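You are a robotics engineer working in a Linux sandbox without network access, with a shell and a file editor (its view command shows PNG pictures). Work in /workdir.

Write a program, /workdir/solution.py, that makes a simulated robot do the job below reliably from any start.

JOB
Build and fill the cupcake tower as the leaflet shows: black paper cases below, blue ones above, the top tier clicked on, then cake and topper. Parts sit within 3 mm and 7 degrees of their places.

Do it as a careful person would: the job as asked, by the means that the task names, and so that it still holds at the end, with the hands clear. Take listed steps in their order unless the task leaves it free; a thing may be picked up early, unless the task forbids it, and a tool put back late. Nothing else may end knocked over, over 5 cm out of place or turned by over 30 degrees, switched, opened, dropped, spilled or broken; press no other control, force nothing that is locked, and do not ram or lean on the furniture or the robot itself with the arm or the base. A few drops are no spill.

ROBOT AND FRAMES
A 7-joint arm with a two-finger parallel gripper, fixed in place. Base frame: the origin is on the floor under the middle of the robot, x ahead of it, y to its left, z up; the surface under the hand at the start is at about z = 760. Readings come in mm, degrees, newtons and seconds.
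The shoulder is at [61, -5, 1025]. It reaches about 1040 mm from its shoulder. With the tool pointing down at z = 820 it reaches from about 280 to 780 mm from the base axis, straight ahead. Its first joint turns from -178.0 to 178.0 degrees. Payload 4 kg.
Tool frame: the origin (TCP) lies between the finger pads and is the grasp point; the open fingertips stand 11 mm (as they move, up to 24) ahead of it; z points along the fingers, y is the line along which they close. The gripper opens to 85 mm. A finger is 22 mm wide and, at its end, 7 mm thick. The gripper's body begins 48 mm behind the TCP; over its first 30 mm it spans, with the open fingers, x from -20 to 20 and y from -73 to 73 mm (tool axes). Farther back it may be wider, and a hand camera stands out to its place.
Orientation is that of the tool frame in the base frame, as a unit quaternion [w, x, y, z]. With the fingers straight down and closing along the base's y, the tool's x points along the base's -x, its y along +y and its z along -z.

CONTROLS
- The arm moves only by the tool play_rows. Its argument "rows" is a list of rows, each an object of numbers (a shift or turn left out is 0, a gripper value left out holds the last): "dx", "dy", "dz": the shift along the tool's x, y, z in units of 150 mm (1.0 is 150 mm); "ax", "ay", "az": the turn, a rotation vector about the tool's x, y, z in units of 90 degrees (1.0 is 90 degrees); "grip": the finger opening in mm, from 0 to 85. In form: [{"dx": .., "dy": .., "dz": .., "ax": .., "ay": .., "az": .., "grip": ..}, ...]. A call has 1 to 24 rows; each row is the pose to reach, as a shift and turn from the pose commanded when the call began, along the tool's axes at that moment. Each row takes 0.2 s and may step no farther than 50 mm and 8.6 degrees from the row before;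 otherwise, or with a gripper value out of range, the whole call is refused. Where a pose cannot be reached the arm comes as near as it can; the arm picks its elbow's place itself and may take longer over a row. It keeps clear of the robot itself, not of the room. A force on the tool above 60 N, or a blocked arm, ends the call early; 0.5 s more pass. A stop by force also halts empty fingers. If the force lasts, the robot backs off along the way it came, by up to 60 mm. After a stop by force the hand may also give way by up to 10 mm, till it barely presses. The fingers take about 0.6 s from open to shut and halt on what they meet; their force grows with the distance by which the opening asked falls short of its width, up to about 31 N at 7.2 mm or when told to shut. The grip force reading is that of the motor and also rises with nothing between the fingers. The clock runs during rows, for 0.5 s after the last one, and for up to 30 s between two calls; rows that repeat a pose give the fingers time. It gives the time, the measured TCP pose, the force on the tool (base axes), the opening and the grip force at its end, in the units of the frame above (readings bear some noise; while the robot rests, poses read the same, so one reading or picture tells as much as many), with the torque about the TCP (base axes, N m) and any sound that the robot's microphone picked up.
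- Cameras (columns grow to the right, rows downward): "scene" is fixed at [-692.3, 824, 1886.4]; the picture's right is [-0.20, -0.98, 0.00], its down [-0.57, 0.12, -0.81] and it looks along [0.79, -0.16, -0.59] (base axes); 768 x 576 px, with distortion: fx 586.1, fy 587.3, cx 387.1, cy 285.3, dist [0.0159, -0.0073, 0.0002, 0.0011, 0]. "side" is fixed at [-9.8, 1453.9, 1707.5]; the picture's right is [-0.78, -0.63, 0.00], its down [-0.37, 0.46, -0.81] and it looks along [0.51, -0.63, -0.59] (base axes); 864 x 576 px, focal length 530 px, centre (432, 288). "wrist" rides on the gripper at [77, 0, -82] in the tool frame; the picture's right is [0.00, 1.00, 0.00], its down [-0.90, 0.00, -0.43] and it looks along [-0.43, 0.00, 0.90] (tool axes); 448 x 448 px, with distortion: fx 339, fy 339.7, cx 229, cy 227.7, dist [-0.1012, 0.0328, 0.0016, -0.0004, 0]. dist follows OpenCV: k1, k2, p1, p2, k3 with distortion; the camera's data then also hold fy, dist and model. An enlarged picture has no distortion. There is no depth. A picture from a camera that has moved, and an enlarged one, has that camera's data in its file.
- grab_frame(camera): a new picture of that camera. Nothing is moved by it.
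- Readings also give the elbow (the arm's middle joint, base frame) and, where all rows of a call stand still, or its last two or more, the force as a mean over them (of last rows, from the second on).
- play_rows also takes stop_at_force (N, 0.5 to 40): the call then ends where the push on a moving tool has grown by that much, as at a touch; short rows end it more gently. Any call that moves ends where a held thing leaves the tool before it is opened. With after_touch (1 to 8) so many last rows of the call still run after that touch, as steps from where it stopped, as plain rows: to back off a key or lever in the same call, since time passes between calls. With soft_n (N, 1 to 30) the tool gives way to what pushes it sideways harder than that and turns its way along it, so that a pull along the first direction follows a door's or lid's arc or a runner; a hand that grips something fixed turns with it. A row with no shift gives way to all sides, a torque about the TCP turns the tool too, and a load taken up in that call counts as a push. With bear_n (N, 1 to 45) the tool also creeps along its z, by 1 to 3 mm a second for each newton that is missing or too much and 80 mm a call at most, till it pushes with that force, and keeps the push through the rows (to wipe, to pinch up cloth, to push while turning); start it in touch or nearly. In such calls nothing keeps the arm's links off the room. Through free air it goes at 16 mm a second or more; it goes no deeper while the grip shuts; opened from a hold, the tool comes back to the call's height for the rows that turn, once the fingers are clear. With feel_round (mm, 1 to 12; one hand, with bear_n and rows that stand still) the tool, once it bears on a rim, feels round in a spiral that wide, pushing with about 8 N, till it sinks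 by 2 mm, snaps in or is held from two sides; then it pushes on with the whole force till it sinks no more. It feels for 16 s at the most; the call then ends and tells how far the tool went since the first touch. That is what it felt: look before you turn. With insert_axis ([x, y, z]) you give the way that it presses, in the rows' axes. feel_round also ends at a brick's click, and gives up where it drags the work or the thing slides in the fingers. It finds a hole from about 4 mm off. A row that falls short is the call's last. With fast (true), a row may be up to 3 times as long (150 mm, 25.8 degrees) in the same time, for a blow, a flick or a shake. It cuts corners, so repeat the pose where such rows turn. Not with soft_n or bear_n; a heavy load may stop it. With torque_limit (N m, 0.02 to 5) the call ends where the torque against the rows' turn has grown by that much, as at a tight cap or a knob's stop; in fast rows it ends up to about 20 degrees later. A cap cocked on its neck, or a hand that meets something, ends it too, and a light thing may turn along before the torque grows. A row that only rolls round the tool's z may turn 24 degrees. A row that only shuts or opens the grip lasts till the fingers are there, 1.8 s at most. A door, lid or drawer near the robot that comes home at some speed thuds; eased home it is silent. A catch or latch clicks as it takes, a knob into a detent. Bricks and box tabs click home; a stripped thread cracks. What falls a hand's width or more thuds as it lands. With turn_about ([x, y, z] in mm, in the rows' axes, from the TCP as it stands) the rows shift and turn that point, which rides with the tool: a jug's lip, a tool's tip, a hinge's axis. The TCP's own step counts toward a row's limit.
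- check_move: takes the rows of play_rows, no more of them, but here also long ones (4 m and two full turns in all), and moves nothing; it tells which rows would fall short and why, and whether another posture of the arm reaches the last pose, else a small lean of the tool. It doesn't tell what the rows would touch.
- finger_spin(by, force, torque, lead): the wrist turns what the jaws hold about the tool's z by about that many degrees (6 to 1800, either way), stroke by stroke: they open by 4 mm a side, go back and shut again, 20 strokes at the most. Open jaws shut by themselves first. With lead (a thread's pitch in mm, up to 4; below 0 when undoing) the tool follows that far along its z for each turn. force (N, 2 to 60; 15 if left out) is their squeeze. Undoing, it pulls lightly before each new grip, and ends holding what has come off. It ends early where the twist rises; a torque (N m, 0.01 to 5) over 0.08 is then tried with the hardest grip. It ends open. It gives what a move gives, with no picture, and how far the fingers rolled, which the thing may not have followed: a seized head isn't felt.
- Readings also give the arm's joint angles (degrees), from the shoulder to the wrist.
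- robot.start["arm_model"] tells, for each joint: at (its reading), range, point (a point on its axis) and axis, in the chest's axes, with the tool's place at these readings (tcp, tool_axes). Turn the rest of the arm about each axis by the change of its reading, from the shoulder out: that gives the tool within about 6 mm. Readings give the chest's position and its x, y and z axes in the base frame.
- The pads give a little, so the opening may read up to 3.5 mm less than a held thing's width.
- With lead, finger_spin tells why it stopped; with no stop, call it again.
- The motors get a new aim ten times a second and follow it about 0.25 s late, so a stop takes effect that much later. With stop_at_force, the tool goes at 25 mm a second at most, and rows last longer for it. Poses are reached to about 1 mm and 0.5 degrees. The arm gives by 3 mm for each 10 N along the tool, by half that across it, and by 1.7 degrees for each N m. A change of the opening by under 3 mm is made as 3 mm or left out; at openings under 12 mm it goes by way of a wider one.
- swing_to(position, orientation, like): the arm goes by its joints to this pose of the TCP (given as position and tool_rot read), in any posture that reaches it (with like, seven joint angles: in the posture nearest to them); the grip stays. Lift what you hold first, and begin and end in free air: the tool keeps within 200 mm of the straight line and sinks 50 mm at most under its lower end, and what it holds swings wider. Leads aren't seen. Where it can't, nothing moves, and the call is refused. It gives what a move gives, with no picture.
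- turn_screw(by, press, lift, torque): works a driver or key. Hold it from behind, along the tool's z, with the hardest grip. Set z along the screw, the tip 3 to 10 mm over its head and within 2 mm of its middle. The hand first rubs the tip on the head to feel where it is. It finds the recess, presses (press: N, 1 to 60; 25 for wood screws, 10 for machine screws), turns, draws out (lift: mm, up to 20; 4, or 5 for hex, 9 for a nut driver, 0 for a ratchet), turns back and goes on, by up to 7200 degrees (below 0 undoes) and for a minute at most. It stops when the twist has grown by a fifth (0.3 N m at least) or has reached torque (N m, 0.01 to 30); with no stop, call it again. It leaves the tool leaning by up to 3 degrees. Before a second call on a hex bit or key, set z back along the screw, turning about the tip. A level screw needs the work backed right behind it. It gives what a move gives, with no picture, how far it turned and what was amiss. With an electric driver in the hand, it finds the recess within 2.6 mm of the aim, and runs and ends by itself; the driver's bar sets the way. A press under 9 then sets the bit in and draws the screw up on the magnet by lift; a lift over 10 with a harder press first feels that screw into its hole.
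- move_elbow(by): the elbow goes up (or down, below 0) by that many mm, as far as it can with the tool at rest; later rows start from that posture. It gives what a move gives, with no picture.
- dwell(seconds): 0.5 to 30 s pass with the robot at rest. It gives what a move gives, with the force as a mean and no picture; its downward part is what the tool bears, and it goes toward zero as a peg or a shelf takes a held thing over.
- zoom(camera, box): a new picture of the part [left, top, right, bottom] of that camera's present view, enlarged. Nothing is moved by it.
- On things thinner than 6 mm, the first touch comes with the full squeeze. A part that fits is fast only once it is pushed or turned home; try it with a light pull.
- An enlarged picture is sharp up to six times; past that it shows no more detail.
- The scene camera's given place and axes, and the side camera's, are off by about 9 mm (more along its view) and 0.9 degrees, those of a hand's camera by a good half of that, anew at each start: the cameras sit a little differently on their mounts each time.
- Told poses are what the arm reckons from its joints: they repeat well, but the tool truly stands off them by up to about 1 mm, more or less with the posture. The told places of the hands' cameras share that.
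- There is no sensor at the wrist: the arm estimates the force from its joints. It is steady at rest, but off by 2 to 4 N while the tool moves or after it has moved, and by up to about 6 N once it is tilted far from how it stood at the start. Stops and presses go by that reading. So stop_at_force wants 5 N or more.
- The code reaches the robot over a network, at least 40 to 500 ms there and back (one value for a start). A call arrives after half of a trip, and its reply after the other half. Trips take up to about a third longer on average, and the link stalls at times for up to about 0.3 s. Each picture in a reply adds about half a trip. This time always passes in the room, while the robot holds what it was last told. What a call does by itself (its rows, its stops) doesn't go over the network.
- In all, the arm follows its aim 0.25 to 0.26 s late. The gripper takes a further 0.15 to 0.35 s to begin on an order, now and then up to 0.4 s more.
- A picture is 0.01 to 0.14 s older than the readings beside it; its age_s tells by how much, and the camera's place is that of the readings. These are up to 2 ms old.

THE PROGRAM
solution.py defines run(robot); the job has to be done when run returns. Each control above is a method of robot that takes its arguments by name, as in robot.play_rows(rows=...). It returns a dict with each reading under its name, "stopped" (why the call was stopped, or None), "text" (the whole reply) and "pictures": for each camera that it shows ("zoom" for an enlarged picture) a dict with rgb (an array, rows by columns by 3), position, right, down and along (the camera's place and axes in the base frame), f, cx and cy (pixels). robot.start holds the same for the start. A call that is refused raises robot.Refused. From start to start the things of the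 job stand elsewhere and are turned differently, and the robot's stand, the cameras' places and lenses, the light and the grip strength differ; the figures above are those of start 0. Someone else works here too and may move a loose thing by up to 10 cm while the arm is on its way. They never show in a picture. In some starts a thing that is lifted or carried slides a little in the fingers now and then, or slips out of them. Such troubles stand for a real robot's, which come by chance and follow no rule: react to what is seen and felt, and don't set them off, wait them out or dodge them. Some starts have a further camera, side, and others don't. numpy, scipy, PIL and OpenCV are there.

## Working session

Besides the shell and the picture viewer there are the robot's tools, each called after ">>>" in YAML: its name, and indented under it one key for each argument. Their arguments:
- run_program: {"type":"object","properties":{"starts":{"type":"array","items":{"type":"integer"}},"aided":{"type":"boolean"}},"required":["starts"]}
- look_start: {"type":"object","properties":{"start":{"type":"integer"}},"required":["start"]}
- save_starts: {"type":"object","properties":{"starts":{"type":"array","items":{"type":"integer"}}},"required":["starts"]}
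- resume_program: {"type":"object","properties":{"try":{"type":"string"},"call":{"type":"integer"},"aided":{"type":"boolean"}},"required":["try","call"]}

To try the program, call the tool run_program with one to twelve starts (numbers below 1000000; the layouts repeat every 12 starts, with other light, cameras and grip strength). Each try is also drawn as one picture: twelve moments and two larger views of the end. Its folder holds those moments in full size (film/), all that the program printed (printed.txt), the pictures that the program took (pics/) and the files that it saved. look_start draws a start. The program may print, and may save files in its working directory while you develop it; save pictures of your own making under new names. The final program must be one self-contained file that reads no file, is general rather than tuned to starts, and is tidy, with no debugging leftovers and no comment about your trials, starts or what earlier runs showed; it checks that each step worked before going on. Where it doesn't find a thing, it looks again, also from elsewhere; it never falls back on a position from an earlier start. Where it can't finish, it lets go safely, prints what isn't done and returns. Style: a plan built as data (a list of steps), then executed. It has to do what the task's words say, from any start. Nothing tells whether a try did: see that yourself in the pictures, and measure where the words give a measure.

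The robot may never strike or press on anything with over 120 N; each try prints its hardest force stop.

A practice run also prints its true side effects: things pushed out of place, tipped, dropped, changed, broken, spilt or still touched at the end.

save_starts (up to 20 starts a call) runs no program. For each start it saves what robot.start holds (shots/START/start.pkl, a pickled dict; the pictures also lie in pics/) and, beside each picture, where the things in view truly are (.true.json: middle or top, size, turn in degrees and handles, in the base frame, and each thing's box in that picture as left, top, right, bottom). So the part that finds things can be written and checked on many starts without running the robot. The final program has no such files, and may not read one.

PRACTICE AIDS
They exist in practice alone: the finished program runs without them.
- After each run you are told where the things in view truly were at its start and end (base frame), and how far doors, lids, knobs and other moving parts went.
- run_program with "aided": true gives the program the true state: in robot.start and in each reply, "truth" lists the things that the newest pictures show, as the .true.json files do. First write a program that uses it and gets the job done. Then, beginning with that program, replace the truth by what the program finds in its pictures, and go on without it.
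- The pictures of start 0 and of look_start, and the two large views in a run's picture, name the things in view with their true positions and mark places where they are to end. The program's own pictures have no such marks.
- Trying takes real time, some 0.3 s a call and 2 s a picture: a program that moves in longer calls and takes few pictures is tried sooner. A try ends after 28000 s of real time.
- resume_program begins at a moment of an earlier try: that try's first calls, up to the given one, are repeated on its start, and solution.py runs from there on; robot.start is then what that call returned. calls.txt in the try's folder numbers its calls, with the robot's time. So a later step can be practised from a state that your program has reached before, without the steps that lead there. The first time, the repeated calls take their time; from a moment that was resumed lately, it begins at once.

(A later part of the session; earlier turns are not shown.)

```bash
cd /workdir && cat src/d_view.py src/e_fit.py src/f_find.py
```

```text
# ---------------------------------------------------------------- pictures

class View:
    """An enlarged (so undistorted) picture with its camera."""

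    def __init__(self, picture, mount=np.eye(4), hidden=(), white=None, blur=4.0):
        self.told = np.eye(4)
        axes = np.array([picture[k] for k in ("right", "down", "along")], float).T
        self.told[:3, :3], self.told[:3, 3] = Rotation.from_matrix(axes).as_matrix(), picture["position"]
        self.camera = self.told @ mount
        self.f, self.centre = picture["f"], np.array([picture["cx"], picture["cy"]]) - .5
        self.rgb = np.ascontiguousarray(picture["rgb"])
        self.white, self.blur = self.palest() if white is None else white, blur
        self.open = np.zeros(self.rgb.shape[:2], np.uint8)
        self.open[3:-3, 3:-3] = 1
        for corners in hidden:
            self.open[self.covered(corners)] = 0

    def covered(self, corners):
        """The pixels on which the convex body with these corners lies."""
        hull = cv2.convexHull(np.int32(np.clip(self.project(corners), -2e4, 2e4)))
        return cv2.fillConvexPoly(np.zeros(self.open.shape, np.uint8), hull, 1) > 0

    @property
    def eye(self):
        return self.camera[:3, 3]

    def project(self, points, camera=None):
        p = apply(inv(self.camera if camera is None else camera), points)
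        return self.centre + self.f * p[..., :2] / np.maximum(p[..., 2:], 1.0)

    def rays(self, pixels):
        d = (pixels - self.centre) / self.f
        return unit(np.concatenate([d, np.ones_like(d[..., :1])], -1)) @ self.camera[:3, :3].T

    def index(self, pixels):
        h, w = self.open.shape
        return np.clip(pixels[..., 1] + .5, 0, h - 1).astype(int), np.clip(pixels[..., 0] + .5, 0, w - 1).astype(int)

    def shows(self, pixels):
        return self.open[self.index(pixels)] > 0

    def colours(self, pixels):
        where = [pixels[..., 1], pixels[..., 0]]
        return np.stack([map_coordinates(self.rgb[..., k], where, np.float32, order=1, mode="nearest")
                         for k in range(3)], -1)

    def palest(self):
        """The colour cast, from the palest pixels that aren't burnt out."""
        rgb = self.rgb[::3, ::3].reshape(-1, 3)
        rgb = rgb[rgb.max(axis=1) < 250]
        white = rgb[rgb.min(axis=1) >= np.percentile(rgb.min(axis=1), 90)].mean(axis=0) + 1
        return white / white.max()

    @cached_property
    def likeness(self):
        """For each pixel and each colour of the shapes, how alike they are (0 to 255); also for cloth and wood."""
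        r, g, b = np.moveaxis(cv2.GaussianBlur(self.rgb, (0, 0), .9) / self.white.astype(np.float32) + 12, -1, 0)
        light = np.maximum(np.maximum(r, g), b)
        warm, green = (r - b) / light, (g - (r + b) / 2) / light

        def ramp(value, none, full):
            return np.clip((value - none) / (full - none), 0, 1)

        def near(mask):
            return ramp(cv2.GaussianBlur(mask, (0, 0), self.blur), 0, .12)

        like = {WHITE: ramp(warm, -.3, -.15) * ramp(warm, .33, .2) * ramp(light, 85, 125) * ramp(green, -.15, -.07),
                RED: ramp(green, -.04, -.13) * ramp(warm, .1, .3),
                SKY: ramp(warm, -.65, -.55) * ramp(warm, -.12, -.22) * ramp(green, -.04, -.01) * ramp(light, 80, 115),
                NAVY: ramp(light, 165, 115) * ramp(warm, .3, .15) * ramp(green, 0, -.04),
                BLACK: ramp(light, 135, 90) * ramp(warm, -.45, -.15),
                FLORAL: ramp(warm, -.72, -.58) * ramp(warm, .12, -.05) * ramp(light, 40, 65),
                TAN: ramp(warm, .17, .3) * ramp(green, -.13, -.06) * ramp(light, 65, 95),
                CLOTH: ramp(warm, -.45, -.6)}
        like[BACKGROUND] = np.maximum(like[CLOTH], like[TAN])
        like[UNKNOWN] = near(ramp(like[BACKGROUND], .5, .2))
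        like[TRIM] = near(like[RED]) * near(ramp(light, 125, 85) * (1 - like[RED]) * (1 - like[CLOTH]))
        return np.stack([np.uint8(255 * like.get(colour, 0 * light)) for colour in range(len(PAINT))], -1)


def share(views, points, colour):
    """How much the points look like the colour, as a mean over the views that show them."""
    total, count = np.zeros((2, *points.shape[:-1]))
    for view in views:
        index = view.index(view.project(points))
        total += view.open[index] * (view.likeness[(*index, colour)] / 255)
        count += view.open[index]
    return total / np.maximum(count, 1)


def trace(view, lathes, T, others, pixels):
    """What the model shows at the pixels: distance to the shape, and colour; UNKNOWN where others are in front."""
    rays = view.rays(pixels)
    depth, colour = cast(lathes, T, view.eye, rays)
    own = np.isfinite(depth)
    nearest = depth
    for other in others:
        d, c = cast(other.kind.lathes, other.pose, view.eye, rays)
        colour, own = np.where(d < nearest, c, colour), own & (d >= nearest)
        nearest = np.minimum(d, nearest)
    return nearest, np.where(view.shows(pixels), colour, UNKNOWN), own


def outline(view, lathes, T, others=(), spacing=2.0):
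    """The edges that a shape at T should show: points on the shape, pixels, normals, colour steps."""
    eye = apply(inv(T), view.eye)
    rows = [lathe.edges(eye, spacing) for lathe in lathes]
    points = np.vstack([lathe.points(e[:, 0], e[:, 1]) for lathe, e in zip(lathes, rows)])
    onward = np.vstack([lathe.points(e[:, 0] + .01 * (1 - e[:, 2]), e[:, 1] + .01 * e[:, 2])
                        for lathe, e in zip(lathes, rows)])
    pixels = view.project(apply(T, points))
    normals = unit(view.project(apply(T, onward)) - pixels)[:, ::-1] * [1, -1]
    distance = norm(apply(T, points) - view.eye)
    scale = (view.f / distance)[:, None]
    keep = view.shows(pixels) & (trace(view, lathes, T, others, pixels)[0] > distance - 1.5)
    for other in others:
        keep &= other.distance(apply(T, points)) > -2
    points, pixels, normals, scale = points[keep], pixels[keep], normals[keep], scale[keep]
    (a, far_a), (b, far_b) = ([trace(view, lathes, T, others, pixels + side * gap * scale * normals)[1]
                               for gap in (.06, .8)] for side in (1, -1))
    for side, colours in ((1, (a, far_a)), (-1, (b, far_b))):
        beyond = view.likeness[view.index(pixels + side * (spacing + 1) * scale * normals)]
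        ground = np.select([beyond[:, CLOTH] > 128, beyond[:, WHITE] > 200], [CLOTH, WHITE], BACKGROUND)
        for colour in colours:
            colour[:] = np.where(colour == BACKGROUND, ground, colour)
    near_step, far_step = PAINT[a] - PAINT[b], PAINT[far_a] - PAINT[far_b]
    wood_step = np.subtract(*(PAINT[np.where(colour == BACKGROUND, TAN, colour)] for colour in (a, b)))
    steps = np.stack([unit(near_step + far_step), .7 * unit(wood_step)], 1)     # wood may be brighter than a shaded part
    lit = np.maximum(*(view.colours(pixels + side * scale * normals).max(axis=1) for side in (1, -1))) > 40
    good = lit & (np.max([a, b, far_a, far_b], axis=0) < UNKNOWN) & (np.minimum(norm(near_step), norm(far_step)) > 70)
    good &= (angle_between(near_step, far_step) < 42) & ((np.minimum(a, b) != SKY) | (np.maximum(a, b) != FLORAL))
    return points[good], pixels[good], normals[good], steps[good], scale[good, 0]


def find_edges(view, pixels, normals, steps, scale, reach):
    """Searches across each expected edge; gives the offset (pixels) and the strength of the best step in colour."""
    half = max(reach * np.median(scale), 2.5)
    pitch = max(half / 16, .5)
    offsets = np.arange(-int(half / pitch) - 6, int(half / pitch) + 7) * pitch
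    along = normals[:, ::-1] * [1, -1] * np.maximum(.5 * scale, 1)[:, None]
    lines = pixels[:, None] + offsets[:, None] * normals[:, None]
    patterned = steps[:, 0, 3] != 0
    most = 4 if patterned.any() else 1
    band = np.array([view.colours(lines + k * along[:, None]) for k in range(-most, most + 1)])
    profile = np.dstack([band[most - 1:most + 2].mean(axis=0), 2.5 * band[..., 0].std(axis=0)])
    profile[patterned, :, :3] = band[:, patterned].mean(axis=0)
    width = max(1.0, 1.5 * pitch) / pitch
    slope = gaussian_filter1d(np.einsum("nkc,nsc->snk", profile, steps), width, order=1, mode="nearest").max(axis=0) * width * 2.5
    peaks = (slope >= np.roll(slope, 1, 1)) & (slope >= np.roll(slope, -1, 1)) & (np.abs(offsets) <= half)
    rated = np.where(peaks & view.shows(lines), np.minimum(slope, 90 + .2 * slope), 0) * np.exp(-(offsets / half) ** 2)
    best, n = np.clip(rated.argmax(axis=1), 1, len(offsets) - 2), np.arange(len(pixels))
    low, mid, high = slope[n, best - 1], slope[n, best], slope[n, best + 1]
    shift = np.clip(.5 * (high - low) / np.maximum(2 * mid - low - high, 1e-6), -1, 1)
    return offsets[best] + shift * pitch, np.where(rated[n, best] > 0, mid, 0)


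def match_edges(view, kind, T, others, reach):
    """Points of the shape, the pixels at which they are found, the normals, pixels per mm, and which were found."""
    spacing = np.clip(reach * .6, 2.5 * norm(T[:3, 3] - view.eye) / view.f, kind.size / 8)
    points, pixels, normals, steps, scale = outline(view, kind.lathes, T, others, spacing)
    offset, strength = find_edges(view, pixels, normals, steps, scale, reach) if len(points) else (scale, scale)
    return points, pixels + offset[:, None] * normals, normals, scale, strength > 16


def match_beads(view, kind, T):
    """The same for the beads; each counts as several edge points along both axes of the picture."""
    eye = apply(inv(T), view.eye)
    whole = view.shows(view.project(apply(T, around(kind.beads[:, None], 3, 3)))).all(axis=1)
    beads = kind.beads[whole & (unit(eye - kind.beads)[:, 2] > .55)]
    pixels, scale = view.project(apply(T, beads)), view.f / norm(eye - beads)
    disc = around(np.zeros(3), 3.9, .3)[:, :2] * scale[:, None, None]
    for _ in range(5):
        red = view.likeness[(*view.index(pixels[:, None] + disc), RED)] / 255
        pixels = pixels + np.sum(disc * red[..., None], axis=1) / (red.sum(axis=1)[:, None] + 1)
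    rows = np.repeat(np.arange(len(beads)), 8)
    return beads[rows], pixels[rows], np.eye(2)[np.arange(len(rows)) % 2], scale[rows], red.mean(axis=1)[rows] > .1


def bead_turn(views, kind, T, reach):
    """The turn about its axis with which a shape's beads show best, the shape being up to so far from T."""
    yaws, shifts = np.arange(0, 360, 5), around(np.zeros(3), min(reach, 6), 1.2)
    points = np.array([apply(T @ spin(yaw), kind.beads + shifts[:, None]) for yaw in yaws])
    scores = np.max(share(views, points, RED).mean(axis=2) - .02 * norm(shifts), axis=1)
    scores = gaussian_filter1d(scores, 1, mode="wrap")
    return yaws[scores.argmax()] * (scores.max() > scores[0] + .1)


def nudged(T, frame, change):
    """T shifted and turned by six numbers along the axes, and about the origin, of a frame."""
    return frame @ pose(change[:3], change[3:6]) @ inv(frame) @ T


def fit(views, kind, T, frame, slack, reaches, others=(), mount=None):
    """Moves a shape until its edges meet those in the views.

    slack: how far each of the six numbers of the change is expected to go. With a mount, the camera's place
    on the hand is fitted too. Gives the pose, the share of the expected edges that were met (not a number
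    if the shape is hidden), and the mount.
    """
    slack = np.r_[slack, [8, 8, 12, 1, 1, 1] if mount is not None else []]
    free, change, met = slack > 0, np.zeros(len(slack)), 0.0

    def spread(values):
        full = np.zeros(len(slack))
        full[free] = values * slack[free]
        return full

    def camera(view, change):
        return view.camera if mount is None else view.told @ mount @ pose(change[6:9], change[9:])

    for reach in reaches:
        matches = []
        if kind.beads is not None and 1 < reach < 6:
            T = T @ spin(bead_turn(views, kind, nudged(T, frame, change), reach))
        for view in views:
            view.camera = camera(view, change)
            matches.append((view, *match_edges(view, kind, nudged(T, frame, change), others, reach)))
            if kind.beads is not None and reach < 6:
                matches.append((view, *match_beads(view, kind, nudged(T, frame, change))))
        seen = np.concatenate([[], *(m[-1] for m in matches)]) > 0
        if seen.sum() < 6:
            met = 0.0 if len(seen) > 12 else np.nan
            continue

        def misses(values):
            change = spread(values)
            S = nudged(T, frame, change)
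            return np.concatenate([np.sum((view.project(apply(S, points), camera(view, change)) - found) * normals, 1) / scale
                                   for view, points, found, normals, scale, _ in matches])

        values, noise = change[free] / slack[free], max(reach / 4, .2)
        for _ in range(5):
            miss = misses(values)
            J = np.stack([(misses(values + 1e-3 * e) - miss) * 1e3 for e in np.eye(len(values))], 1)
            weight = seen / (1 + (miss / noise) ** 2) / (3 * noise) ** 2
            values = values - np.linalg.solve(J.T * weight @ J + np.eye(len(values)), J.T * weight @ miss + values)
        change = spread(values)
        tolerance = np.concatenate([.45 + .6 / m[4] for m in matches])
        met = np.mean(seen & (np.abs(misses(values)) < tolerance))
    if mount is not None:
        for view in views:
            view.camera = camera(view, change)
        mount = mount @ pose(change[6:9], change[9:])
    return nudged(T, frame, change), met, mount


# ---------------------------------------------------------------- finding the parts

def rate(views, kind, stance, places, ring=True, samples=17):
    """How well a part fits the colours of the views, from 0 to 1, with its middle over each of the places.

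    stance: its pose with the middle over the origin. ring: the table should show all round it.
    """
    hits, counts = np.zeros((2, len(places), len(PAINT)))
    middles = places + apply(stance, Z * kind.height / 2)
    steps = np.linspace(-1, 1, samples) * (kind.size + 6)
    square = np.stack(np.meshgrid(steps, steps), -1).reshape(-1, 2)
    for view in views:
        pixels = view.project(middles)
        depth = apply(inv(view.camera), middles)[:, 2]
        shown = np.flatnonzero(view.shows(pixels) & (depth > 60) & (view.f * kind.size / depth > 22))
        tiles = np.floor(pixels[shown] / (.2 * view.f)) @ [1, 1000]
        for tile in np.unique(tiles):
            group = shown[tiles == tile]
            model = group[norm(pixels[group] - pixels[group].mean(axis=0)).argmin()]
            offsets = square * view.f / depth[model] * norm(middles[model] - view.eye) / depth[model]
            colour = cast(kind.lathes, pose(places[model]) @ stance, view.eye, view.rays(pixels[model] + offsets))[1]
            near = cv2.dilate(np.uint8(colour != BACKGROUND).reshape(samples, -1), np.ones((1 + 2 * ring,) * 2)).ravel() > 0
            used = near & (colour != UNKNOWN) & (colour != SHADE)
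            index = view.index(pixels[group, None] + offsets[used])
            sort = np.eye(len(PAINT))[colour[used]]
            counts[group] += view.open[index] @ sort
            hits[group] += view.open[index] * (view.likeness[(*index, colour[used])] / 255) @ sort
    weight = counts / (counts + 4 + .06 * counts.sum(axis=1, keepdims=True))
    score = np.exp(np.sum(weight * np.log(.02 + hits / np.maximum(counts, 1)), 1) / np.maximum(weight.sum(axis=1), 1e-6))
    return score * (counts.sum(axis=1) > 25)


def stances(kind, upright):
    """The ways in which a part may rest with its middle over the origin."""
    if upright:
        return [spin(yaw) for yaw in kind.yaws]
    ways = [spin(yaw) @ pose(Z * height, Y * tilt) @ spin(roll)
            for tilt, height, roll in kind.rests for yaw in range(0, 360, 20 if tilt > 45 else 45)]
    return [pose(apply(way, Z * kind.height / 2) * [-1, -1, 0]) @ way for way in ways]


def guesses(views, kind, places, upright, most):
    """The likeliest poses of a part over the places."""
    ways = stances(kind, upright)
    if ways:
        places = places[share(views, places + apply(ways[0], Z * kind.height * (.7 if upright else .5)), UNKNOWN) > .6]
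    if not ways or not len(places):
        return []
    scores = np.array([rate(views, kind, way, places) for way in ways])
    best, found = scores.max(axis=0), []
    while len(found) < most and best.max() > .42:
        i = best.argmax()
        found.append(pose(places[i]) @ ways[scores[:, i].argmax()])
        best[norm(places - places[i]) < .8 * kind.size] = 0
    return found


def refine(views, kind, T, others, slack=(6, 6, 5, 6, 6, 10), reaches=(9, 5, 2.5, 1.2)):
    """A part's pose, fitted to the nearest views, and how sure that is, from 0 to 1."""
    middle = apply(T, Z * kind.height / 2)
    if len(views) > 2:
        views = sorted((view for view in views if view.shows(view.project(middle))), key=lambda view: norm(view.eye - middle))[:4]
    others = [other for other in others if norm(other.middle - middle) < other.kind.size + kind.size + 40]
    return fit(views, kind, T, placed(T, middle), np.array(slack) * [1, 1, 1, 1, 1, kind.shows_turn], reaches, others)[:2]


def overlap(a, b):
    return min(a.distance(b.hull()).min(), b.distance(a.hull()).min()) < -6 or norm(a.middle - b.middle) < 20


def find(views, wanted, places, known, earlier=()):
    """Looks for so many parts of each kind: where they were earlier, then standing upright, then resting otherwise."""
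    found, maybe = [], []
    for upright, needed in ((None, .58), (True, .62), (False, .35)):
        missing = wanted - Counter(thing.kind for thing in found)
        for thing in known + found:
            places = places[thing.distance(places + Z * 15) > 5]
        for kind, count in missing.items():
            for T in ([thing.pose for thing in earlier if thing.kind is kind] if upright is None else
                      guesses(views, kind, places, upright, count + 5)):
                T, met = refine(views, kind, T, known + found)
                alike = rate(views, kind, T, np.zeros((1, 3)))[0]
                if alike > .55 and met > 0:
                    maybe.append((met * alike ** 2, met, Thing(kind, T)))
        for _, met, thing in sorted(maybe, key=lambda entry: -entry[0]):
            if met > needed and missing[thing.kind] and not any(overlap(thing, other) for other in known + found):
                found.append(thing)
                missing[thing.kind] -= 1
    return found


def peg_scores(views, T, yaws):
    """How strongly the edges of a square peg that stands at T show, for each turn of it."""
    half, top = PEG_SIDE / 2, PEG_HEIGHT
    s = np.linspace(-.8, .8, 9)[:, None]
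    # each edge: its middle, half its length, and the normals of the two faces that meet there
    edges = [((half - 1.5, 0, top), Y * (half - 1.5), Z, X + Z), ((half, 0, top - 1.5), Y * half, X + Z, X),
             ((half, 0, 0), Y * half, X, X), ((half, half, top / 2 - .8), Z * (top / 2 - .8), X, Y)]
    scores = np.zeros(len(yaws))
    for view in views:
        scale = view.f / norm(view.eye - T[:3, 3])
        grey = np.log(cv2.GaussianBlur(view.rgb.mean(axis=2), (0, 0), max(.15 * scale, .7)) + 20)
        for i, yaw in enumerate(yaws):
            for side in range(4):
                S = T @ spin(yaw + 90 * side)
                eye = apply(inv(S), view.eye)
                for middle, run, *faces in edges:
                    line = view.project(apply(S, middle + s * run))
                    if max(unit(eye - middle) @ face for face in faces) > .05 and view.shows(line).all():
                        normal = unit(line[-1] - line[0])[::-1] * [1, -1]
                        band = line[:, None] + np.linspace(-.75, .75, 7)[:, None] * scale * normal
                        profile = map_coordinates(grey, [band[..., 1], band[..., 0]], order=1)
                        step = np.abs(np.median(profile[:, 2:] - profile[:, :-2], axis=0)).max()
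                        scores[i] += np.sqrt(step) * norm(line[-1] - line[0]) / scale
    return scores


def leaflet_foot(views, centre):
    """The table's frame, from the straight edge between cloth and paper behind the bottom tier; and how clear that is."""
    def step(along, normal, at):
        points = at + along
        return share(views, points - 4 * normal, CLOTH) * share(views, points + 4 * normal, WHITE)

    angles, distances = bearing(centre) + np.arange(-80, 80), np.arange(110, 300, 2.0)
    normals = heading(angles)[:, None, None]
    scores = step(np.cross(normals, Z) * np.arange(-130, 131, 10)[:, None], normals,
                  centre + normals * distances[:, None, None]).mean(axis=2)
    i, j = np.unravel_index(gaussian_filter1d(scores, 1).argmax(), scores.shape)
    table = pose(centre + heading(angles[i]) * distances[j], Z * (angles[i] - 90))
    aside = np.arange(-360, 361, 4.0)
    paper = step(aside[:, None] * table[:3, 0], table[:3, 1], table[:3, 3]) - .3
    middle = aside[np.convolve(paper, np.ones(int(LEAFLET_WIDTH / 4)), "same").argmax()]
    return table @ pose(X * middle), scores[i, j]
```

```bash
cd /workdir && cat src/g_arm.py; cat o39.py o37.py tr.sh sl.sh raw.sh
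```

```text
# ---------------------------------------------------------------- the hand, and room for it

DOWN = pose(turn=Y * 180)
LENS = np.array([[0, -.903, -.43, 77], [1, 0, 0, 0], [0, -.43, .903, -82], [0, 0, 0, 1]])
WIDE = 85.0


def tip_reach(opening):
    """How far the fingertips stand ahead of the TCP."""
    return np.sqrt(57.15 ** 2 - (opening / 2 - 5.6) ** 2) - 33.0


def finger_corners(opening):
    """Corner points of the two fingers in the tool frame."""
    tip = tip_reach(opening)
    return [np.array([(x * half, side * (opening / 2 + y), tip + z) for x in (-1, 1)
                      for half, y, z in ((12, -1, 1), (12, 8.5, 1), (13, 17, -38), (13, -1, -42))]) for side in (-1, 1)]


def hand_balls(opening):
    """Balls (x, y, z, radius) that fill the fingers, the gripper, its camera and the wrist."""
    tip, half = tip_reach(opening), opening / 2
    finger = [(x, half + 4, tip - back, 4.3) for x in (-7.5, 0, 7.5) for back in (3.5, 11)]
    finger += [(x, half + 6, tip - back, 6.5) for x in (-5.5, 5.5) for back in (20, 31)]
    finger += [(0, half + 12, tip - 48, 16), (0, half + 13, tip - 68, 19), (0, half + 8, -80, 20), (0, 18, -72, 22),
               (62, 28, -140, 26)]
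    body = [(0, 0, -108, 42), (86, 0, -98, 23), (60, 0, -118, 18), (-44, 0, -108, 29)]
    body += [(0, 0, -z, 48) for z in (150, 195, 240, 280, 315)]
    return np.array(body + [(x, side * y, z, r) for x, y, z, r in finger for side in (-1, 1)])


BOARD = 9.0                                         # thickness of the boards
LEAFLET_WIDTH, LEAFLET_HEIGHT, LEAFLET_LEAN = 420.0, 297.0, 28.0
BACKDROP = [(300, -40, 100), (0, 120, 260), (0, 300, 700)]      # decorations: from this far aside and back, this high
CRUISE = 90.0                                       # no loose part stands this high
MARGIN = 14.0                                       # the room that the hand leaves on its way
GRID = 5.0
STRIP = np.stack(np.meshgrid(np.arange(-680, 680, GRID), np.arange(-380, 0, GRID), 0, indexing="ij"), -1)[:, :, 0]


@dataclass
class Room:
    """What is known to stand about. The table's frame lies at the leaflet's foot: x to the right, y away."""
    level: float = 760.0
    table: np.ndarray = None
    cloth: np.ndarray = None        # over the strip before the leaflet: how far the bare cloth reaches all round
    things: list = field(default_factory=list)

    def clearance(self, poses, balls, ignore=()):
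        """The least distance between the balls and anything else, for each pose of the tool."""
        poses = np.asarray(poses)
        p = np.einsum("nij,bj->nbi", poses[:, :3, :3], balls[:, :3]) + poses[:, None, :3, 3]
        gap = p[..., 2] - self.level
        if self.table is not None:
            x, y, z = np.moveaxis(apply(inv(self.table), p), -1, 0)
            lean = np.radians(LEAFLET_LEAN)
            gap = np.minimum(gap, outside(z * np.sin(lean) - y * np.cos(lean), np.abs(x) - LEAFLET_WIDTH / 2,
                                          z - LEAFLET_HEIGHT * np.cos(lean)))
            for aside, back, height in BACKDROP:
                gap = np.minimum(gap, outside(aside - np.abs(x), back - y, z - height))
            if self.cloth is not None:
                cells = (np.stack([x, y]) - STRIP[0, 0, :2, None, None]) / GRID
                gap = np.minimum(gap, outside(map_coordinates(self.cloth, cells, order=1), z - BOARD))
        for thing in self.things:
            if thing not in ignore:
                gap = np.minimum(gap, thing.distance(p))
        return (gap - balls[:, 3]).min(axis=1)


def lean_and_yaw(T):
    """Splits a tool orientation into a yaw of the upright tool, and a lean about a level axis."""
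    upright = aligned(T, -Z)
    return turn_of(T @ inv(upright)), bearing(-upright[:3, 0])


def tool(at, yaw, lean=(0, 0, 0)):
    """The tool pointing down with its camera looking toward the yaw, then leant."""
    return placed(pose(turn=lean) @ spin(yaw) @ DOWN, at)


def between(A, B, whole_turns=0, step=20.0):
    """Poses from A (left out) to B; turning and shifting go together."""
    (lean_a, yaw_a), (lean_b, yaw_b) = lean_and_yaw(A), lean_and_yaw(B)
    turn, shift = wrap(yaw_b - yaw_a) + 360 * whole_turns, B[:3, 3] - A[:3, 3]
    count = int(np.ceil(max(norm(shift) / step, (1.2 * abs(turn) + norm(lean_b - lean_a)) / 7.5, 1e-6)))
    return [tool(A[:3, 3] + shift * s, yaw_a + turn * s, lean_a + (lean_b - lean_a) * s)
            for s in np.arange(1, count + 1) / count]


class Trouble(Exception):
    """A step has gone wrong; the scene has to be looked at again."""


class Slip(Trouble):
    """The held part has lost touch with the fingers, if only for a moment."""


class Arm:
    """Moves the tool, and knows what it can reach."""

    def __init__(self, robot, room):
        self.robot, self.room, self.load = robot, room, None
        model = robot.start["arm_model"]
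        joints = np.array(model["point"])
        self.shoulder = np.array(robot.start["chest position"]) + [*joints[0, :2], joints[1, 2]]
        self.upper, self.fore = norm(joints[3] - joints[1]), norm(joints[5] - joints[3])
        self.hand = norm(np.array(model["tcp"]) - joints[5])
        self.read(robot.start)

    def read(self, reply, command=None):
        """Takes in a reply. Each move lands a little beside the commanded pose, so that one is tracked as well."""
        w, x, y, z = reply["tool_rot"]
        self.reply, self.opening = reply, min(reply["opening"], WIDE)
        self.pose = self.command = pose(reply["position"], Rotation.from_quat([x, y, z, w]).as_rotvec(degrees=True))
        if command is not None:
            miss = inv(command) @ self.pose
            if norm(miss[:3, 3]) < 1.7 and norm(turn_of(miss)) < .8:
                self.command = command @ pose(.3 * miss[:3, 3], .3 * turn_of(miss))

    def posture(self, poses):
        """With the elbow up: the wrist's distance from the shoulder, and the last three joints' angles."""
        poses = np.asarray(poses)
        wrist = poses[:, :3, 3] - self.hand * poses[:, :3, 2] - self.shoulder
        span = norm(wrist)
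        corner = np.arccos(np.clip((self.fore ** 2 + span ** 2 - self.upper ** 2) / (2 * self.fore * span), -1, 1))
        forearm = Rotation.from_euler("ZY", np.c_[np.arctan2(wrist[:, 1], wrist[:, 0]), np.arccos(wrist[:, 2] / span) + corner])
        R = forearm.inv().as_matrix() @ poses[:, :3, :3]
        return (span, -np.degrees(np.arctan2(R[:, 1, 2], R[:, 0, 2])), np.degrees(np.arccos(np.clip(R[:, 2, 2], -1, 1))),
                -np.degrees(np.arctan2(-R[:, 2, 1], R[:, 2, 0])))

    def ease(self, poses, angles=None):
        """How far each pose is from the arm's limits (mm or degrees); below 0 it is out of reach."""
        span, twist, bend, roll = angles or self.posture(poses)
        return np.min([self.upper + self.fore - 3 - span, (span - 275) / 3, 150 - np.abs(twist), bend - 18, 114 - bend,
                       162 - np.abs(roll)], axis=0)

    def can_follow(self, poses):
        span, twist, bend, roll = self.posture([self.pose, *poses])
        roll = np.unwrap(roll, period=360)
        roll -= 360 * np.round((roll[0] - self.reply["joint angles"][6]) / 360)
        ease = self.ease(None, (span, np.unwrap(twist, period=360), bend, roll))
        return ease.min() >= min(ease[0] - 3, -1.5)

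    def carried(self):
        """The held part, if any, where it is now."""
        return [Thing(self.load.kind, self.pose @ self.load.pose)] if self.load else []

    def balls(self, opening=None):
        balls = hand_balls(self.opening if opening is None else opening)
        return balls if self.load is None else np.vstack([balls, np.pad(self.load.hull(), ((0, 0), (0, 1)))])

    def within_reach(self, T):
        """T, drawn in toward the shoulder as far as that is needed."""
        wrist = T[:3, 3] - self.hand * T[:3, 2] - self.shoulder
        most = np.sqrt(max((self.upper + self.fore - 12) ** 2 - wrist[2] ** 2, 1))
        return placed(T, T[:3, 3] - unit(wrist * [1, 1, 0]) * max(norm(wrist[:2]) - most, 0))

    def route(self, goal, room_at_ends=MARGIN):
        """The lowest clear way to the goal that passes over all loose things, as legs of poses; None if there is none."""
        start, balls = self.command, self.balls()
        near_start, near_goal = np.minimum(self.room.clearance([start, goal], balls) - 1, room_at_ends)
        safe = [T[2, 3] + max(self.room.level + CRUISE - np.min(apply(T, balls[:, :3])[:, 2] - balls[:, 3]), 0)
                for T in (start, goal)]
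        direct = norm(start[:2, 3] - goal[:2, 3]) < 30 or safe == [start[2, 3], goal[2, 3]]
        ways = [([start, goal], [max(min(near_start, near_goal), 1)])] * int(direct)
        for height in max(safe) + np.arange(0, 330, 25):
            over = [self.within_reach(raised(T, height - T[2, 3])) for T in (start, goal)]
            for upright in ([], [self.within_reach(aligned(T, -Z)) for T in over]):
                ways.append(([start, over[0], *upright, over[1], goal], [near_start, *[MARGIN] * (1 + len(upright)), near_goal]))
        for (stops, margins), turns in itertools.product(ways, (0, 1, -1)):
            legs = [[A, *between(A, B, turns * (i == len(margins) // 2), 20 if self.load else 32)]
                    for i, (A, B) in enumerate(zip(stops, stops[1:]))]
            if self.can_follow(sum(legs, [])) and all(self.room.clearance(leg, balls).min() >= margin
                                                      for leg, margin in zip(legs, margins)):
                return [leg[1:] for leg in legs if len(leg) > 2 or np.abs(leg[0] - leg[1]).max() > .01]
        return self.route(goal, 3) if room_at_ends > 3 else None

    def play(self, poses, grip=None, **options):
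        """Plays the poses; gives why that was stopped, or None."""
        for part in (poses[i:i + 22] for i in range(0, len(poses), 22)):
            steps = inv(self.command) @ np.array(part)
            rows = [dict(zip(("dx", "dy", "dz", "ax", "ay", "az"), np.r_[step[:3, 3] / 150, turn_of(step) / 90].tolist()),
                         **({} if grip is None else {"grip": float(grip)})) for step in steps]
            reply = self.robot.play_rows(rows=rows, **options)
            free = not reply["stopped"] and "bear_n" not in options
            self.read(reply, part[-1] if free else None)
            if reply["stopped"] or free and norm(self.pose[:3, 3] - part[-1][:3, 3]) > 12:
                return reply["stopped"] or "it fell short"
        return None

    def slide(self, goal, step=12.0, **options):
        """A straight move."""
        return self.play(between(self.command, goal, step=step), **options)

    def feel(self, goal, force):
        """A straight move that ends at a touch. The force reading wavers, so it takes two stops in one place."""
        for _ in range(4):
            start = self.pose
            if not self.slide(goal, stop_at_force=force) or norm(self.pose[:3, 3] - goal[:3, 3]) < 2.5:
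                return True
            if norm(self.pose[:3, 3] - start[:3, 3]) < 1.5:
                break
        return False

    def travel(self, goal):
        legs = self.route(goal)
        if legs is None:
            raise Trouble("there is no clear way for the arm")
        for leg in legs:
            if abs(self.reply["joint angles"][2]) > 35 and len(leg) > 5:
                self.read(self.robot.move_elbow(by=200))
            stopped = self.play(leg)
            if stopped:
                raise (Slip if "left the tool" in stopped else Trouble)("the arm was stopped on its way: " + stopped)

    def grip(self, opening):
        if self.load or abs(opening - self.opening) > 2:
            self.play([self.command] * 4, min(opening, WIDE))


from o37 import *
np.set_printoptions(suppress=True,linewidth=200,precision=1)
for run in ('028_start44','028_start38','028_start41','027'):
    L,V,C=loads(run,'topper')
    for i,h,th,m in C:
        tl=tool_of(L[i]); v=V(i); o=[]
        for z,sl,re in ((0,[.8, .4, 2.5, .7, 2.5, 1.5], (4, 2, 1, 1)),(0,[4, .5, 8, 1, 10, 4], (13, 8, 4, 2, 1)),(7,[1.5, .4, 4, .7, 4, 1.5], (6,4, 2, 1, 1)),(-7,[1.5, .4, 4, .7, 4, 1.5], (6,4, 2, 1, 1))):
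            T,met,_=fit([v],TOPPER,pose(-Z*z)@tl@h,tl@pose(Z*5),sl,re,th); G=inv(tl)@T; o.append('%.2f/%d (%.1f %.1f)'%(met,len(match_edges(v,TOPPER,T,th,1)[0]),*(G[:3,3]-h[:3,3])[::2]))
        print(i,m,*o)
from off import *
import re
def loads(run,name,first_only=True):
    """(pic, fitted in-hand pose of the near fit, seated things)"""
    L,S,V=opened(run); d=glob.glob(f'runs/{run}*')[0]; sn=pickle.load(open(d+'/snaps.pkl','rb')); lines=open(d+'/log.txt').read().split('\n'); out=[]
    for k,l in enumerate(lines):
        if l.startswith('=== step'): step=int(l.split()[2])
        m=re.search(r'pic (\d+) load',l)
        if m and lines[k+1].startswith('load') and name in lines[k+1]:
            v=[float(x) for x in re.findall(r'-?\d+\.\d*',lines[k+1])]; at,yaw,t=np.array(v[:3]),v[3],v[4]
            h=pose(at)@pose(turn=Y*np.sign(at[0])*(180-t))@spin(yaw)@pose(turn=X*180)
            out.append((int(m[1]),h,[Thing(KINDS[n],T,s) for n,T,s in sn[step]['things'] if s],v[11]))
    return L,V,out
if __name__=='__main__':
    ims=[]
    for run,ks in (('028_start44',(0,2,4)),('028_start38',(0,)),('028_start41',(0,1))):
        L,V,C=loads(run,'topper'); print(run,[(c[0],c[3]) for c in C])
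        for k in ks:
            i,h,th,_=C[k]; ims.append(check(V(i),TOPPER,tool_of(L[i])@h,th,k=2,half=36))
    mont(ims,3,400,'v/a.png')
#!/bin/bash
# troubles and oddities of a run: tr.sh RUN
for d in /workdir/runs/$1*; do echo "## $(basename $d): $(cat $d/printed.txt | tail -1)"
awk '/^=== step/{s=$3; c=$NF} /TROUBLE|FAILED/{print "  s" s "@" c, $0} /^judge/{n[s]++; if(n[s]>1) print "  s" s, "again", $0} /^dragged/{printf "  s%s dragged %.1f\n", s, $2}' $d/log.txt | cut -c1-130 | uniq -c | sed -E 's/^ +1 //; s/^ +//'
done
#!/bin/bash
# short log: sl.sh RUN [from-step]
f=$(ls -d /workdir/runs/$1*)/log.txt
sed -n "/=== step ${2:-1} /,\$p" $f | grep -v '^  #' | grep -v '^merits' | sed -E 's/^measure /m /; s/ rate 0.00//; s/ +/ /g' | cut -c1-150
#!/bin/bash
# raw.sh RUN 'from-regex' N : compact raw log
f=$(ls -d /workdir/runs/$1*)/log.txt
sed -n "/$2/,\$p" $f | sed -E 's/j \[[^]]*\] //; s/\[.mean force: [^]]*\]//; s/: the force on.*/ FORCE/; s/; the commanded.*//; s/ +/ /g; s/ rate 0.00//; s/.stop_at_force.: //; s/ play / /' | grep -v '^load -\?[2468]0' | cut -c1-120 | head -$3
```

```bash
cd /workdir && for r in 028_start38 028_start41; do ./sl.sh $r 16 | cut -c1-130; done; ./sl.sh 028_start44 16 | grep -v '^load -\?[2468]0' | head -40 | cut -c1-130; python3 o39.py
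```

```text
=== step 16 topper call 484
m topper [723.5 5.9 769.7] y131.5 t2.4 d [-2. -0.1 -1.5] [-1.3 1.5 -0.4] met 0.72 rate 0.90
m topper [723.5 6.2 770. ] y131.6 t2.4 d [-0.1 0.3 0.3] [0.8 0.5 0.1] met 0.97 rate 0.99
load 0 topper [ 1.1 0.3 59. ] y179.8 t179.0 d [ 0.8 0.2 -1. ] [-0.2 0.9 -0. ] met 0.64
load 0 topper [ 1.3 0.3 59. ] y179.5 t178.8 d [ 1. 0.2 -1.1] [-0.3 1.1 -0.3] met 0.61
load 20 topper [13.2 -0.6 57.2] y179.1 t166.1 d [12.9 -0.7 -2.8] [ 0.6 13.8 -0.7] met 0.43
load -20 topper [-16.3 0. 56.4] y179.9 t160.8 d [-16.6 -0. -3.7] [ 0. -19.3 0.1] met 0.69
load 40 topper [33.9 0.6 45.6] y-179.6 t140.6 d [ 33.6 0.5 -14.5] [-0.4 39.3 0.6] met 0.18
load -40 topper [-34.7 0.1 48.7] y179.7 t140.0 d [-34.9 0.1 -11.4] [ -0. -40.1 -0.1] met 0.00
load 60 topper [50.3 -0.4 26.3] y179.1 t117.2 d [ 50. -0.4 -33.7] [ 0.2 62.7 -0.4] met 0.14
load -60 topper [-49.2 0.1 31.7] y179.6 t118.2 d [-49.5 0. -28.4] [ -0.1 -61.9 -0.1] met 0.00
m cake [491.4 411.9 964.7] y1.8 t0.0 d [-0.8 0.6 0. ] [0. 0. 0.] met 1.00 rate 0.98
load 0 topper [ 0.9 0.3 58.9] y179.7 t179.1 d [-0.1 0. -0.2] [ 0. -0.1 -0. ] met 0.70
unmoved True [0. 0. 0.2] [-0. -0.1 0.1]
short -1.1186653014011654
load 0 topper [ 1. 0.3 59.2] y179.7 t179.1 d [-0.1 0. 0.2] [ 0. -0.2 -0.1] met 0.65
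unmoved True [-0. 0. -0.2] [-0. -0.2 0.1]
short -1.0200035816978925
m topper [490.3 411.2 989. ] y137.4 t4.6 d [-1.1 -0.7 0.3] [-2. 4.2 0.6] met 0.87 rate 0.98
judge [-1.1 -0.7 0.3] turn 4.7
=== step 16 topper call 402
m topper [605.3 66.9 770.2] y134.5 t3.7 d [ 1.1 -1.6 0.3] [-2.5 -2.4 -0.6] met 0.72 rate 0.94
m topper [605.4 67.9 770.1] y135.0 t3.3 d [ 0. 1. -0.1] [0.9 0.4 0.5] met 0.99 rate 1.00
load 0 topper [ 1.1 0.4 59.1] y-179.9 t179.3 d [ 0.7 0.4 -0.6] [-0.3 0.7 0.2] met 0.68
load 0 topper [ 1.3 0.5 58.8] y-179.7 t179.3 d [ 0.9 0.4 -0.9] [-0.3 0.7 0.4] met 0.65
m cake [387.7 461.8 963.3] y-5.7 t0.1 d [-0.3 1.4 -0.3] [ 0.1 -0. 0. ] met 0.99 rate 0.97
load 0 topper [ 0.6 0.5 59.4] y-179.8 t179.7 d [-0.5 0.1 0.4] [-0. -0.5 0.1] met 0.94
unmoved True [ 0.1 0.1 -0.4] [ 0. -0.5 -0.1]
short -1.0914692324211046
load 0 topper [ 0.9 0.4 59.1] y-179.9 t179.5 d [-0.2 -0. 0. ] [-0. -0.2 -0. ] met 0.80
unmoved True [ 0. -0. -0.] [ 0. -0.2 0. ]
short 0.21157276386884405
m topper [387.1 461.5 988.8] y129.6 t2.6 d [-0.6 -0.3 1.4] [ 1.2 -2.3 0.3] met 0.81 rate 0.98
judge [-0.6 -0.3 1.4] turn 2.6
=== step 16 topper call 479
m topper [651.1 82.6 769.8] y135.0 t3.3 d [-1.6 -0.2 0.1] [-0.9 0.2 -1.7] met 0.75 rate 0.95
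m topper [651.4 82.9 769.2] y135.3 t3.0 d [ 0.3 0.3 -0.6] [0.2 0.2 0.3] met 0.90 rate 0.97
load 0 topper [ 9.5 0.8 58.1] y-179.4 t169.8 d [-0. 0.6 -0.7] [-0.3 0.2 0.5] met 0.49
load 0 topper [ 9.3 0.8 58.6] y-179.3 t169.5 d [-0.2 0.6 -0.2] [-0.3 0.5 0.6] met 0.53
TROUBLE the topper has slipped
load 0 topper [ 9.5 0.9 58.3] y-179.5 t169.8 d [ 0. 0.7 -0.6] [-0.4 0.2 0.4] met 0.50
load 0 topper [ 9.3 0.9 58.6] y-179.2 t169.6 d [-0.2 0.7 -0.2] [-0.3 0.4 0.7] met 0.55
short 0.43712189732832485
m cake [446.4 475.1 963.8] y-2.6 t0.0 d [ 0.5 -0.7 1.1] [ 0. -0. -0.] met 0.89 rate 0.87
m topper [445.8 475.7 987.6] y-52.4 t0.8 d [-0.6 0.5 -0.2] [-0.2 0.8 -4.8] met 0.21 rate 0.14
m topper [452.7 471. 989.7] y-51.3 t7.8 d [ 6.3 -4.1 1.9] [-5. -6. -3.6] met 0.22 rate 0.14
m topper [651.6 82.5 769.7] y135.5 t5.2 d [ 0. 0.3 -0.5] [ 0.3 0.1 -0.2] met 0.76 rate 0.94
m topper [651.5 83.1 769.5] y135.9 t5.2 d [-0.1 0.6 -0.2] [0.2 0.1 0.4] met 0.88 rate 0.99
load 0 topper [ 9.3 0.6 58.4] y-180.0 t169.8 d [ 0.3 0.5 -0.9] [-0.4 0.4 0.2] met 0.23
load 0 topper [14.1 1. 56.6] y-178.7 t164.9 d [ 5.2 0.9 -2.6] [-0.5 5.3 1.5] met 0.20
TROUBLE the topper has slipped
load 0 topper [ 9.5 0.8 58. ] y-179.9 t169.5 d [ 0.5 0.7 -1.2] [-0.5 0.7 0.3] met 0.30
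load 0 topper [12.7 1. 56.3] y-178.1 t166.4 d [ 3.8 0.9 -3. ] [-0.4 3.8 2.1] met 0.23
short -1.9690527327425116
m cake [446.4 475.2 964.2] y-2.6 t0.1 d [0. 0.1 0.4] [ 0. -0. 0.] met 0.94 rate 0.86
m topper [445.1 475.9 988.1] y-50.7 t1.8 d [-1.3 0.7 -0.1] [-0.2 1.8 -3.1] met 0.21 rate 0.14
m topper [453.1 470.5 989.7] y-49.9 t8.5 d [ 6.7 -4.6 1.5] [-5.8 -6.1 -2.3] met 0.22 rate 0.14
m topper [651.2 82.4 769.7] y135.3 t5.2 d [ 0.6 0.2 -0.5] [ 0.7 -0.6 -1.3] met 0.77 rate 0.92
m topper [651.2 83.1 769.5] y135.9 t5.0 d [ 0.1 0.7 -0.3] [0.2 0.3 0.5] met 0.87 rate 0.98
load 0 topper [ 9. 0.8 60. ] y-179.6 t169.7 d [0.4 0.7 0.4] [-0.4 0.4 0.4] met 0.44
load 0 topper [ 9.1 0.8 60.1] y-179.1 t169.6 d [0.5 0.7 0.5] [-0.4 0.5 1. ] met 0.47
m cake [446.4 475.2 964.2] y-2.6 t0.1 d [0. 0. 0.] [ 0. 0. -0.] met nan rate 0.28
load 0 topper [-26.6 -0.1 55.5] y-179.3 t150.7 d [-0.1 0. -0.3] [ 0. -0.1 -0. ] met 0.00
unmoved False [-0. 0. -0.] [-0. -0. 0.]
load 0 topper [-26.5 0.1 56. ] y-178.9 t150.7 d [0.1 0.2 0.1] [-0.1 0. 0.3] met 0.45
load 0 topper [-29.8 -0.6 57.7] y-178.1 t147.7 d [-3.3 -0.5 1.8] [-0.1 -3.1 1.1] met 0.38
TROUBLE the topper can't be brought to its place
load 0 topper [ 9.5 0.1 59.1] y-178.8 t170.2 d [-0.2 -0.1 -0.1] [ 0. -0.1 -0. ] met 0.74
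load 0 topper [ 9.4 0.2 59.4] y-178.8 t170.1 d [-0.3 0. 0.2] [-0. 0. -0.] met 0.86
short 0.33820792569213154
m cake [446.1 475.5 963.6] y-2.6 t0.1 d [-0.3 0.4 -0.6] [-0. 0. -0.] met 0.98 rate 0.86
m topper [445. 471.5 988.2] y-50.2 t4.3 d [-1.1 -4.1 0.6] [-4.3 0.3 -2.6] met 0.21 rate 0.14
m topper [453. 470.3 989.6] y-50.4 t9.4 d [ 6.8 -5.3 2. ] [-6.7 -6.6 -2.7] met 0.19 rate 0.13
m topper [650.8 82.1 769.4] y136.6 t4.9 d [ 1.9 -2.1 -0.6] [-2.1 -1.8 1. ] met 0.74 rate 0.94
130 0.49 0.51/50 (0.0 0.1) 0.52/50 (-0.2 0.5) 0.13/55 (1.1 7.4) 0.14/65 (0.7 -8.9)
131 0.5 0.49/49 (0.0 -0.0) 0.48/49 (-0.4 0.7) 0.16/52 (0.5 6.8) 0.15/61 (0.8 -8.9)
147 0.23 0.26/31 (0.5 -0.2) 0.16/69 (6.0 -2.2) 0.74/72 (1.4 10.4) 0.26/36 (-0.4 -6.4)
148 0.3 0.25/32 (0.4 0.1) 0.20/46 (2.5 -1.7) 0.27/64 (2.6 7.2) 0.36/40 (-0.1 -6.3)
164 0.44 0.48/50 (0.1 0.1) 0.52/47 (0.1 0.3) 0.14/55 (-0.2 7.9) 0.17/71 (0.9 -8.6)
166 0.0 nan/8 (0.0 0.0) nan/9 (0.5 -0.1) nan/10 (-3.4 6.1) nan/8 (3.4 -6.1)
167 0.45 0.46/29 (0.0 -0.0) 0.33/24 (-2.7 1.4) 0.55/29 (-2.9 5.9) 0.15/25 (3.4 -4.3)
168 0.74 0.75/55 (-0.0 0.1) 0.88/49 (-0.3 0.6) 0.61/56 (-1.9 4.0) 0.51/46 (2.1 -4.5)
184 0.48 0.51/51 (0.0 0.2) 0.49/51 (-0.4 0.8) 0.13/50 (0.8 7.1) 0.16/65 (0.6 -8.5)
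185 0.46 0.49/51 (0.0 0.1) 0.50/51 (-0.5 0.9) 0.15/55 (0.9 7.3) 0.16/67 (0.7 -8.6)
201 0.47 0.46/49 (0.2 0.1) 0.47/50 (-0.4 0.9) 0.13/58 (-0.1 7.6) 0.17/66 (0.7 -8.9)
202 0.47 0.45/51 (0.1 0.0) 0.51/50 (-0.1 0.7) 0.12/61 (1.2 7.9) 0.15/70 (1.1 -8.7)
218 0.51 0.48/50 (0.4 0.3) 0.46/49 (0.7 -0.0) 0.24/50 (-2.5 6.1) 0.15/60 (0.0 -8.8)
220 0.44 0.53/31 (0.4 0.3) 0.67/35 (1.6 0.3) 0.19/44 (1.2 7.7) 0.22/37 (-1.3 -8.6)
221 0.46 0.53/50 (0.3 0.1) 0.51/48 (0.5 -0.3) 0.27/55 (-2.8 6.6) 0.20/66 (0.3 -8.7)
222 0.49 0.55/50 (0.4 -0.1) 0.53/51 (0.6 -0.5) 0.17/65 (0.9 8.2) 0.21/60 (-0.0 -8.9)
131 0.64 0.80/45 (0.5 -0.0) 0.76/46 (0.6 -0.1) 0.74/46 (0.2 0.6) 0.00/28 (-0.0 -7.0)
133 0.7 0.65/23 (-0.2 0.0) 0.70/23 (-0.6 0.2) nan/6 (0.1 7.0) 0.00/19 (-0.1 -7.0)
134 0.65 0.67/24 (-0.2 0.1) 0.61/24 (-0.4 0.1) nan/9 (0.2 6.5) 0.24/24 (0.2 -6.7)
108 0.68 0.72/31 (0.1 0.2) 0.69/31 (0.3 -0.3) 0.37/39 (-1.5 2.9) 0.67/21 (3.0 -5.4)
110 0.94 0.90/19 (-0.2 0.1) 0.88/21 (-0.3 -0.0) nan/6 (0.1 7.0) nan/7 (-0.1 -7.0)
111 0.8 0.71/14 (-0.3 0.0) 0.89/17 (-1.9 1.0) nan/6 (0.1 7.0) 0.50/12 (0.0 -6.9)
3 0.69 0.78/41 (0.6 -0.2) 0.73/39 (0.7 -0.4) 0.59/38 (-0.0 1.0) 0.21/24 (2.2 -6.0)
5 0.67 0.64/22 (0.1 -0.1) 0.68/22 (0.2 -0.0) nan/6 (0.0 7.0) nan/10 (-0.0 -7.0)
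6 0.67 0.61/23 (0.1 -0.2) 0.65/24 (-1.4 0.4) nan/11 (-0.1 6.7) 0.38/21 (-0.2 -7.0)
```

```bash
cd /workdir && python3 o37.py
```

```text
028_start44 [(130, 0.49), (131, 0.5), (147, 0.23), (148, 0.3), (164, 0.44), (166, 0.0), (167, 0.45), (168, 0.74), (184, 0.48), (185, 0.46), (201, 0.47), (202, 0.47), (218, 0.51), (220, 0.44), (221, 0.46), (222, 0.49)]
028_start38 [(131, 0.64), (133, 0.7), (134, 0.65)]
028_start41 [(108, 0.68), (110, 0.94), (111, 0.8)]
```

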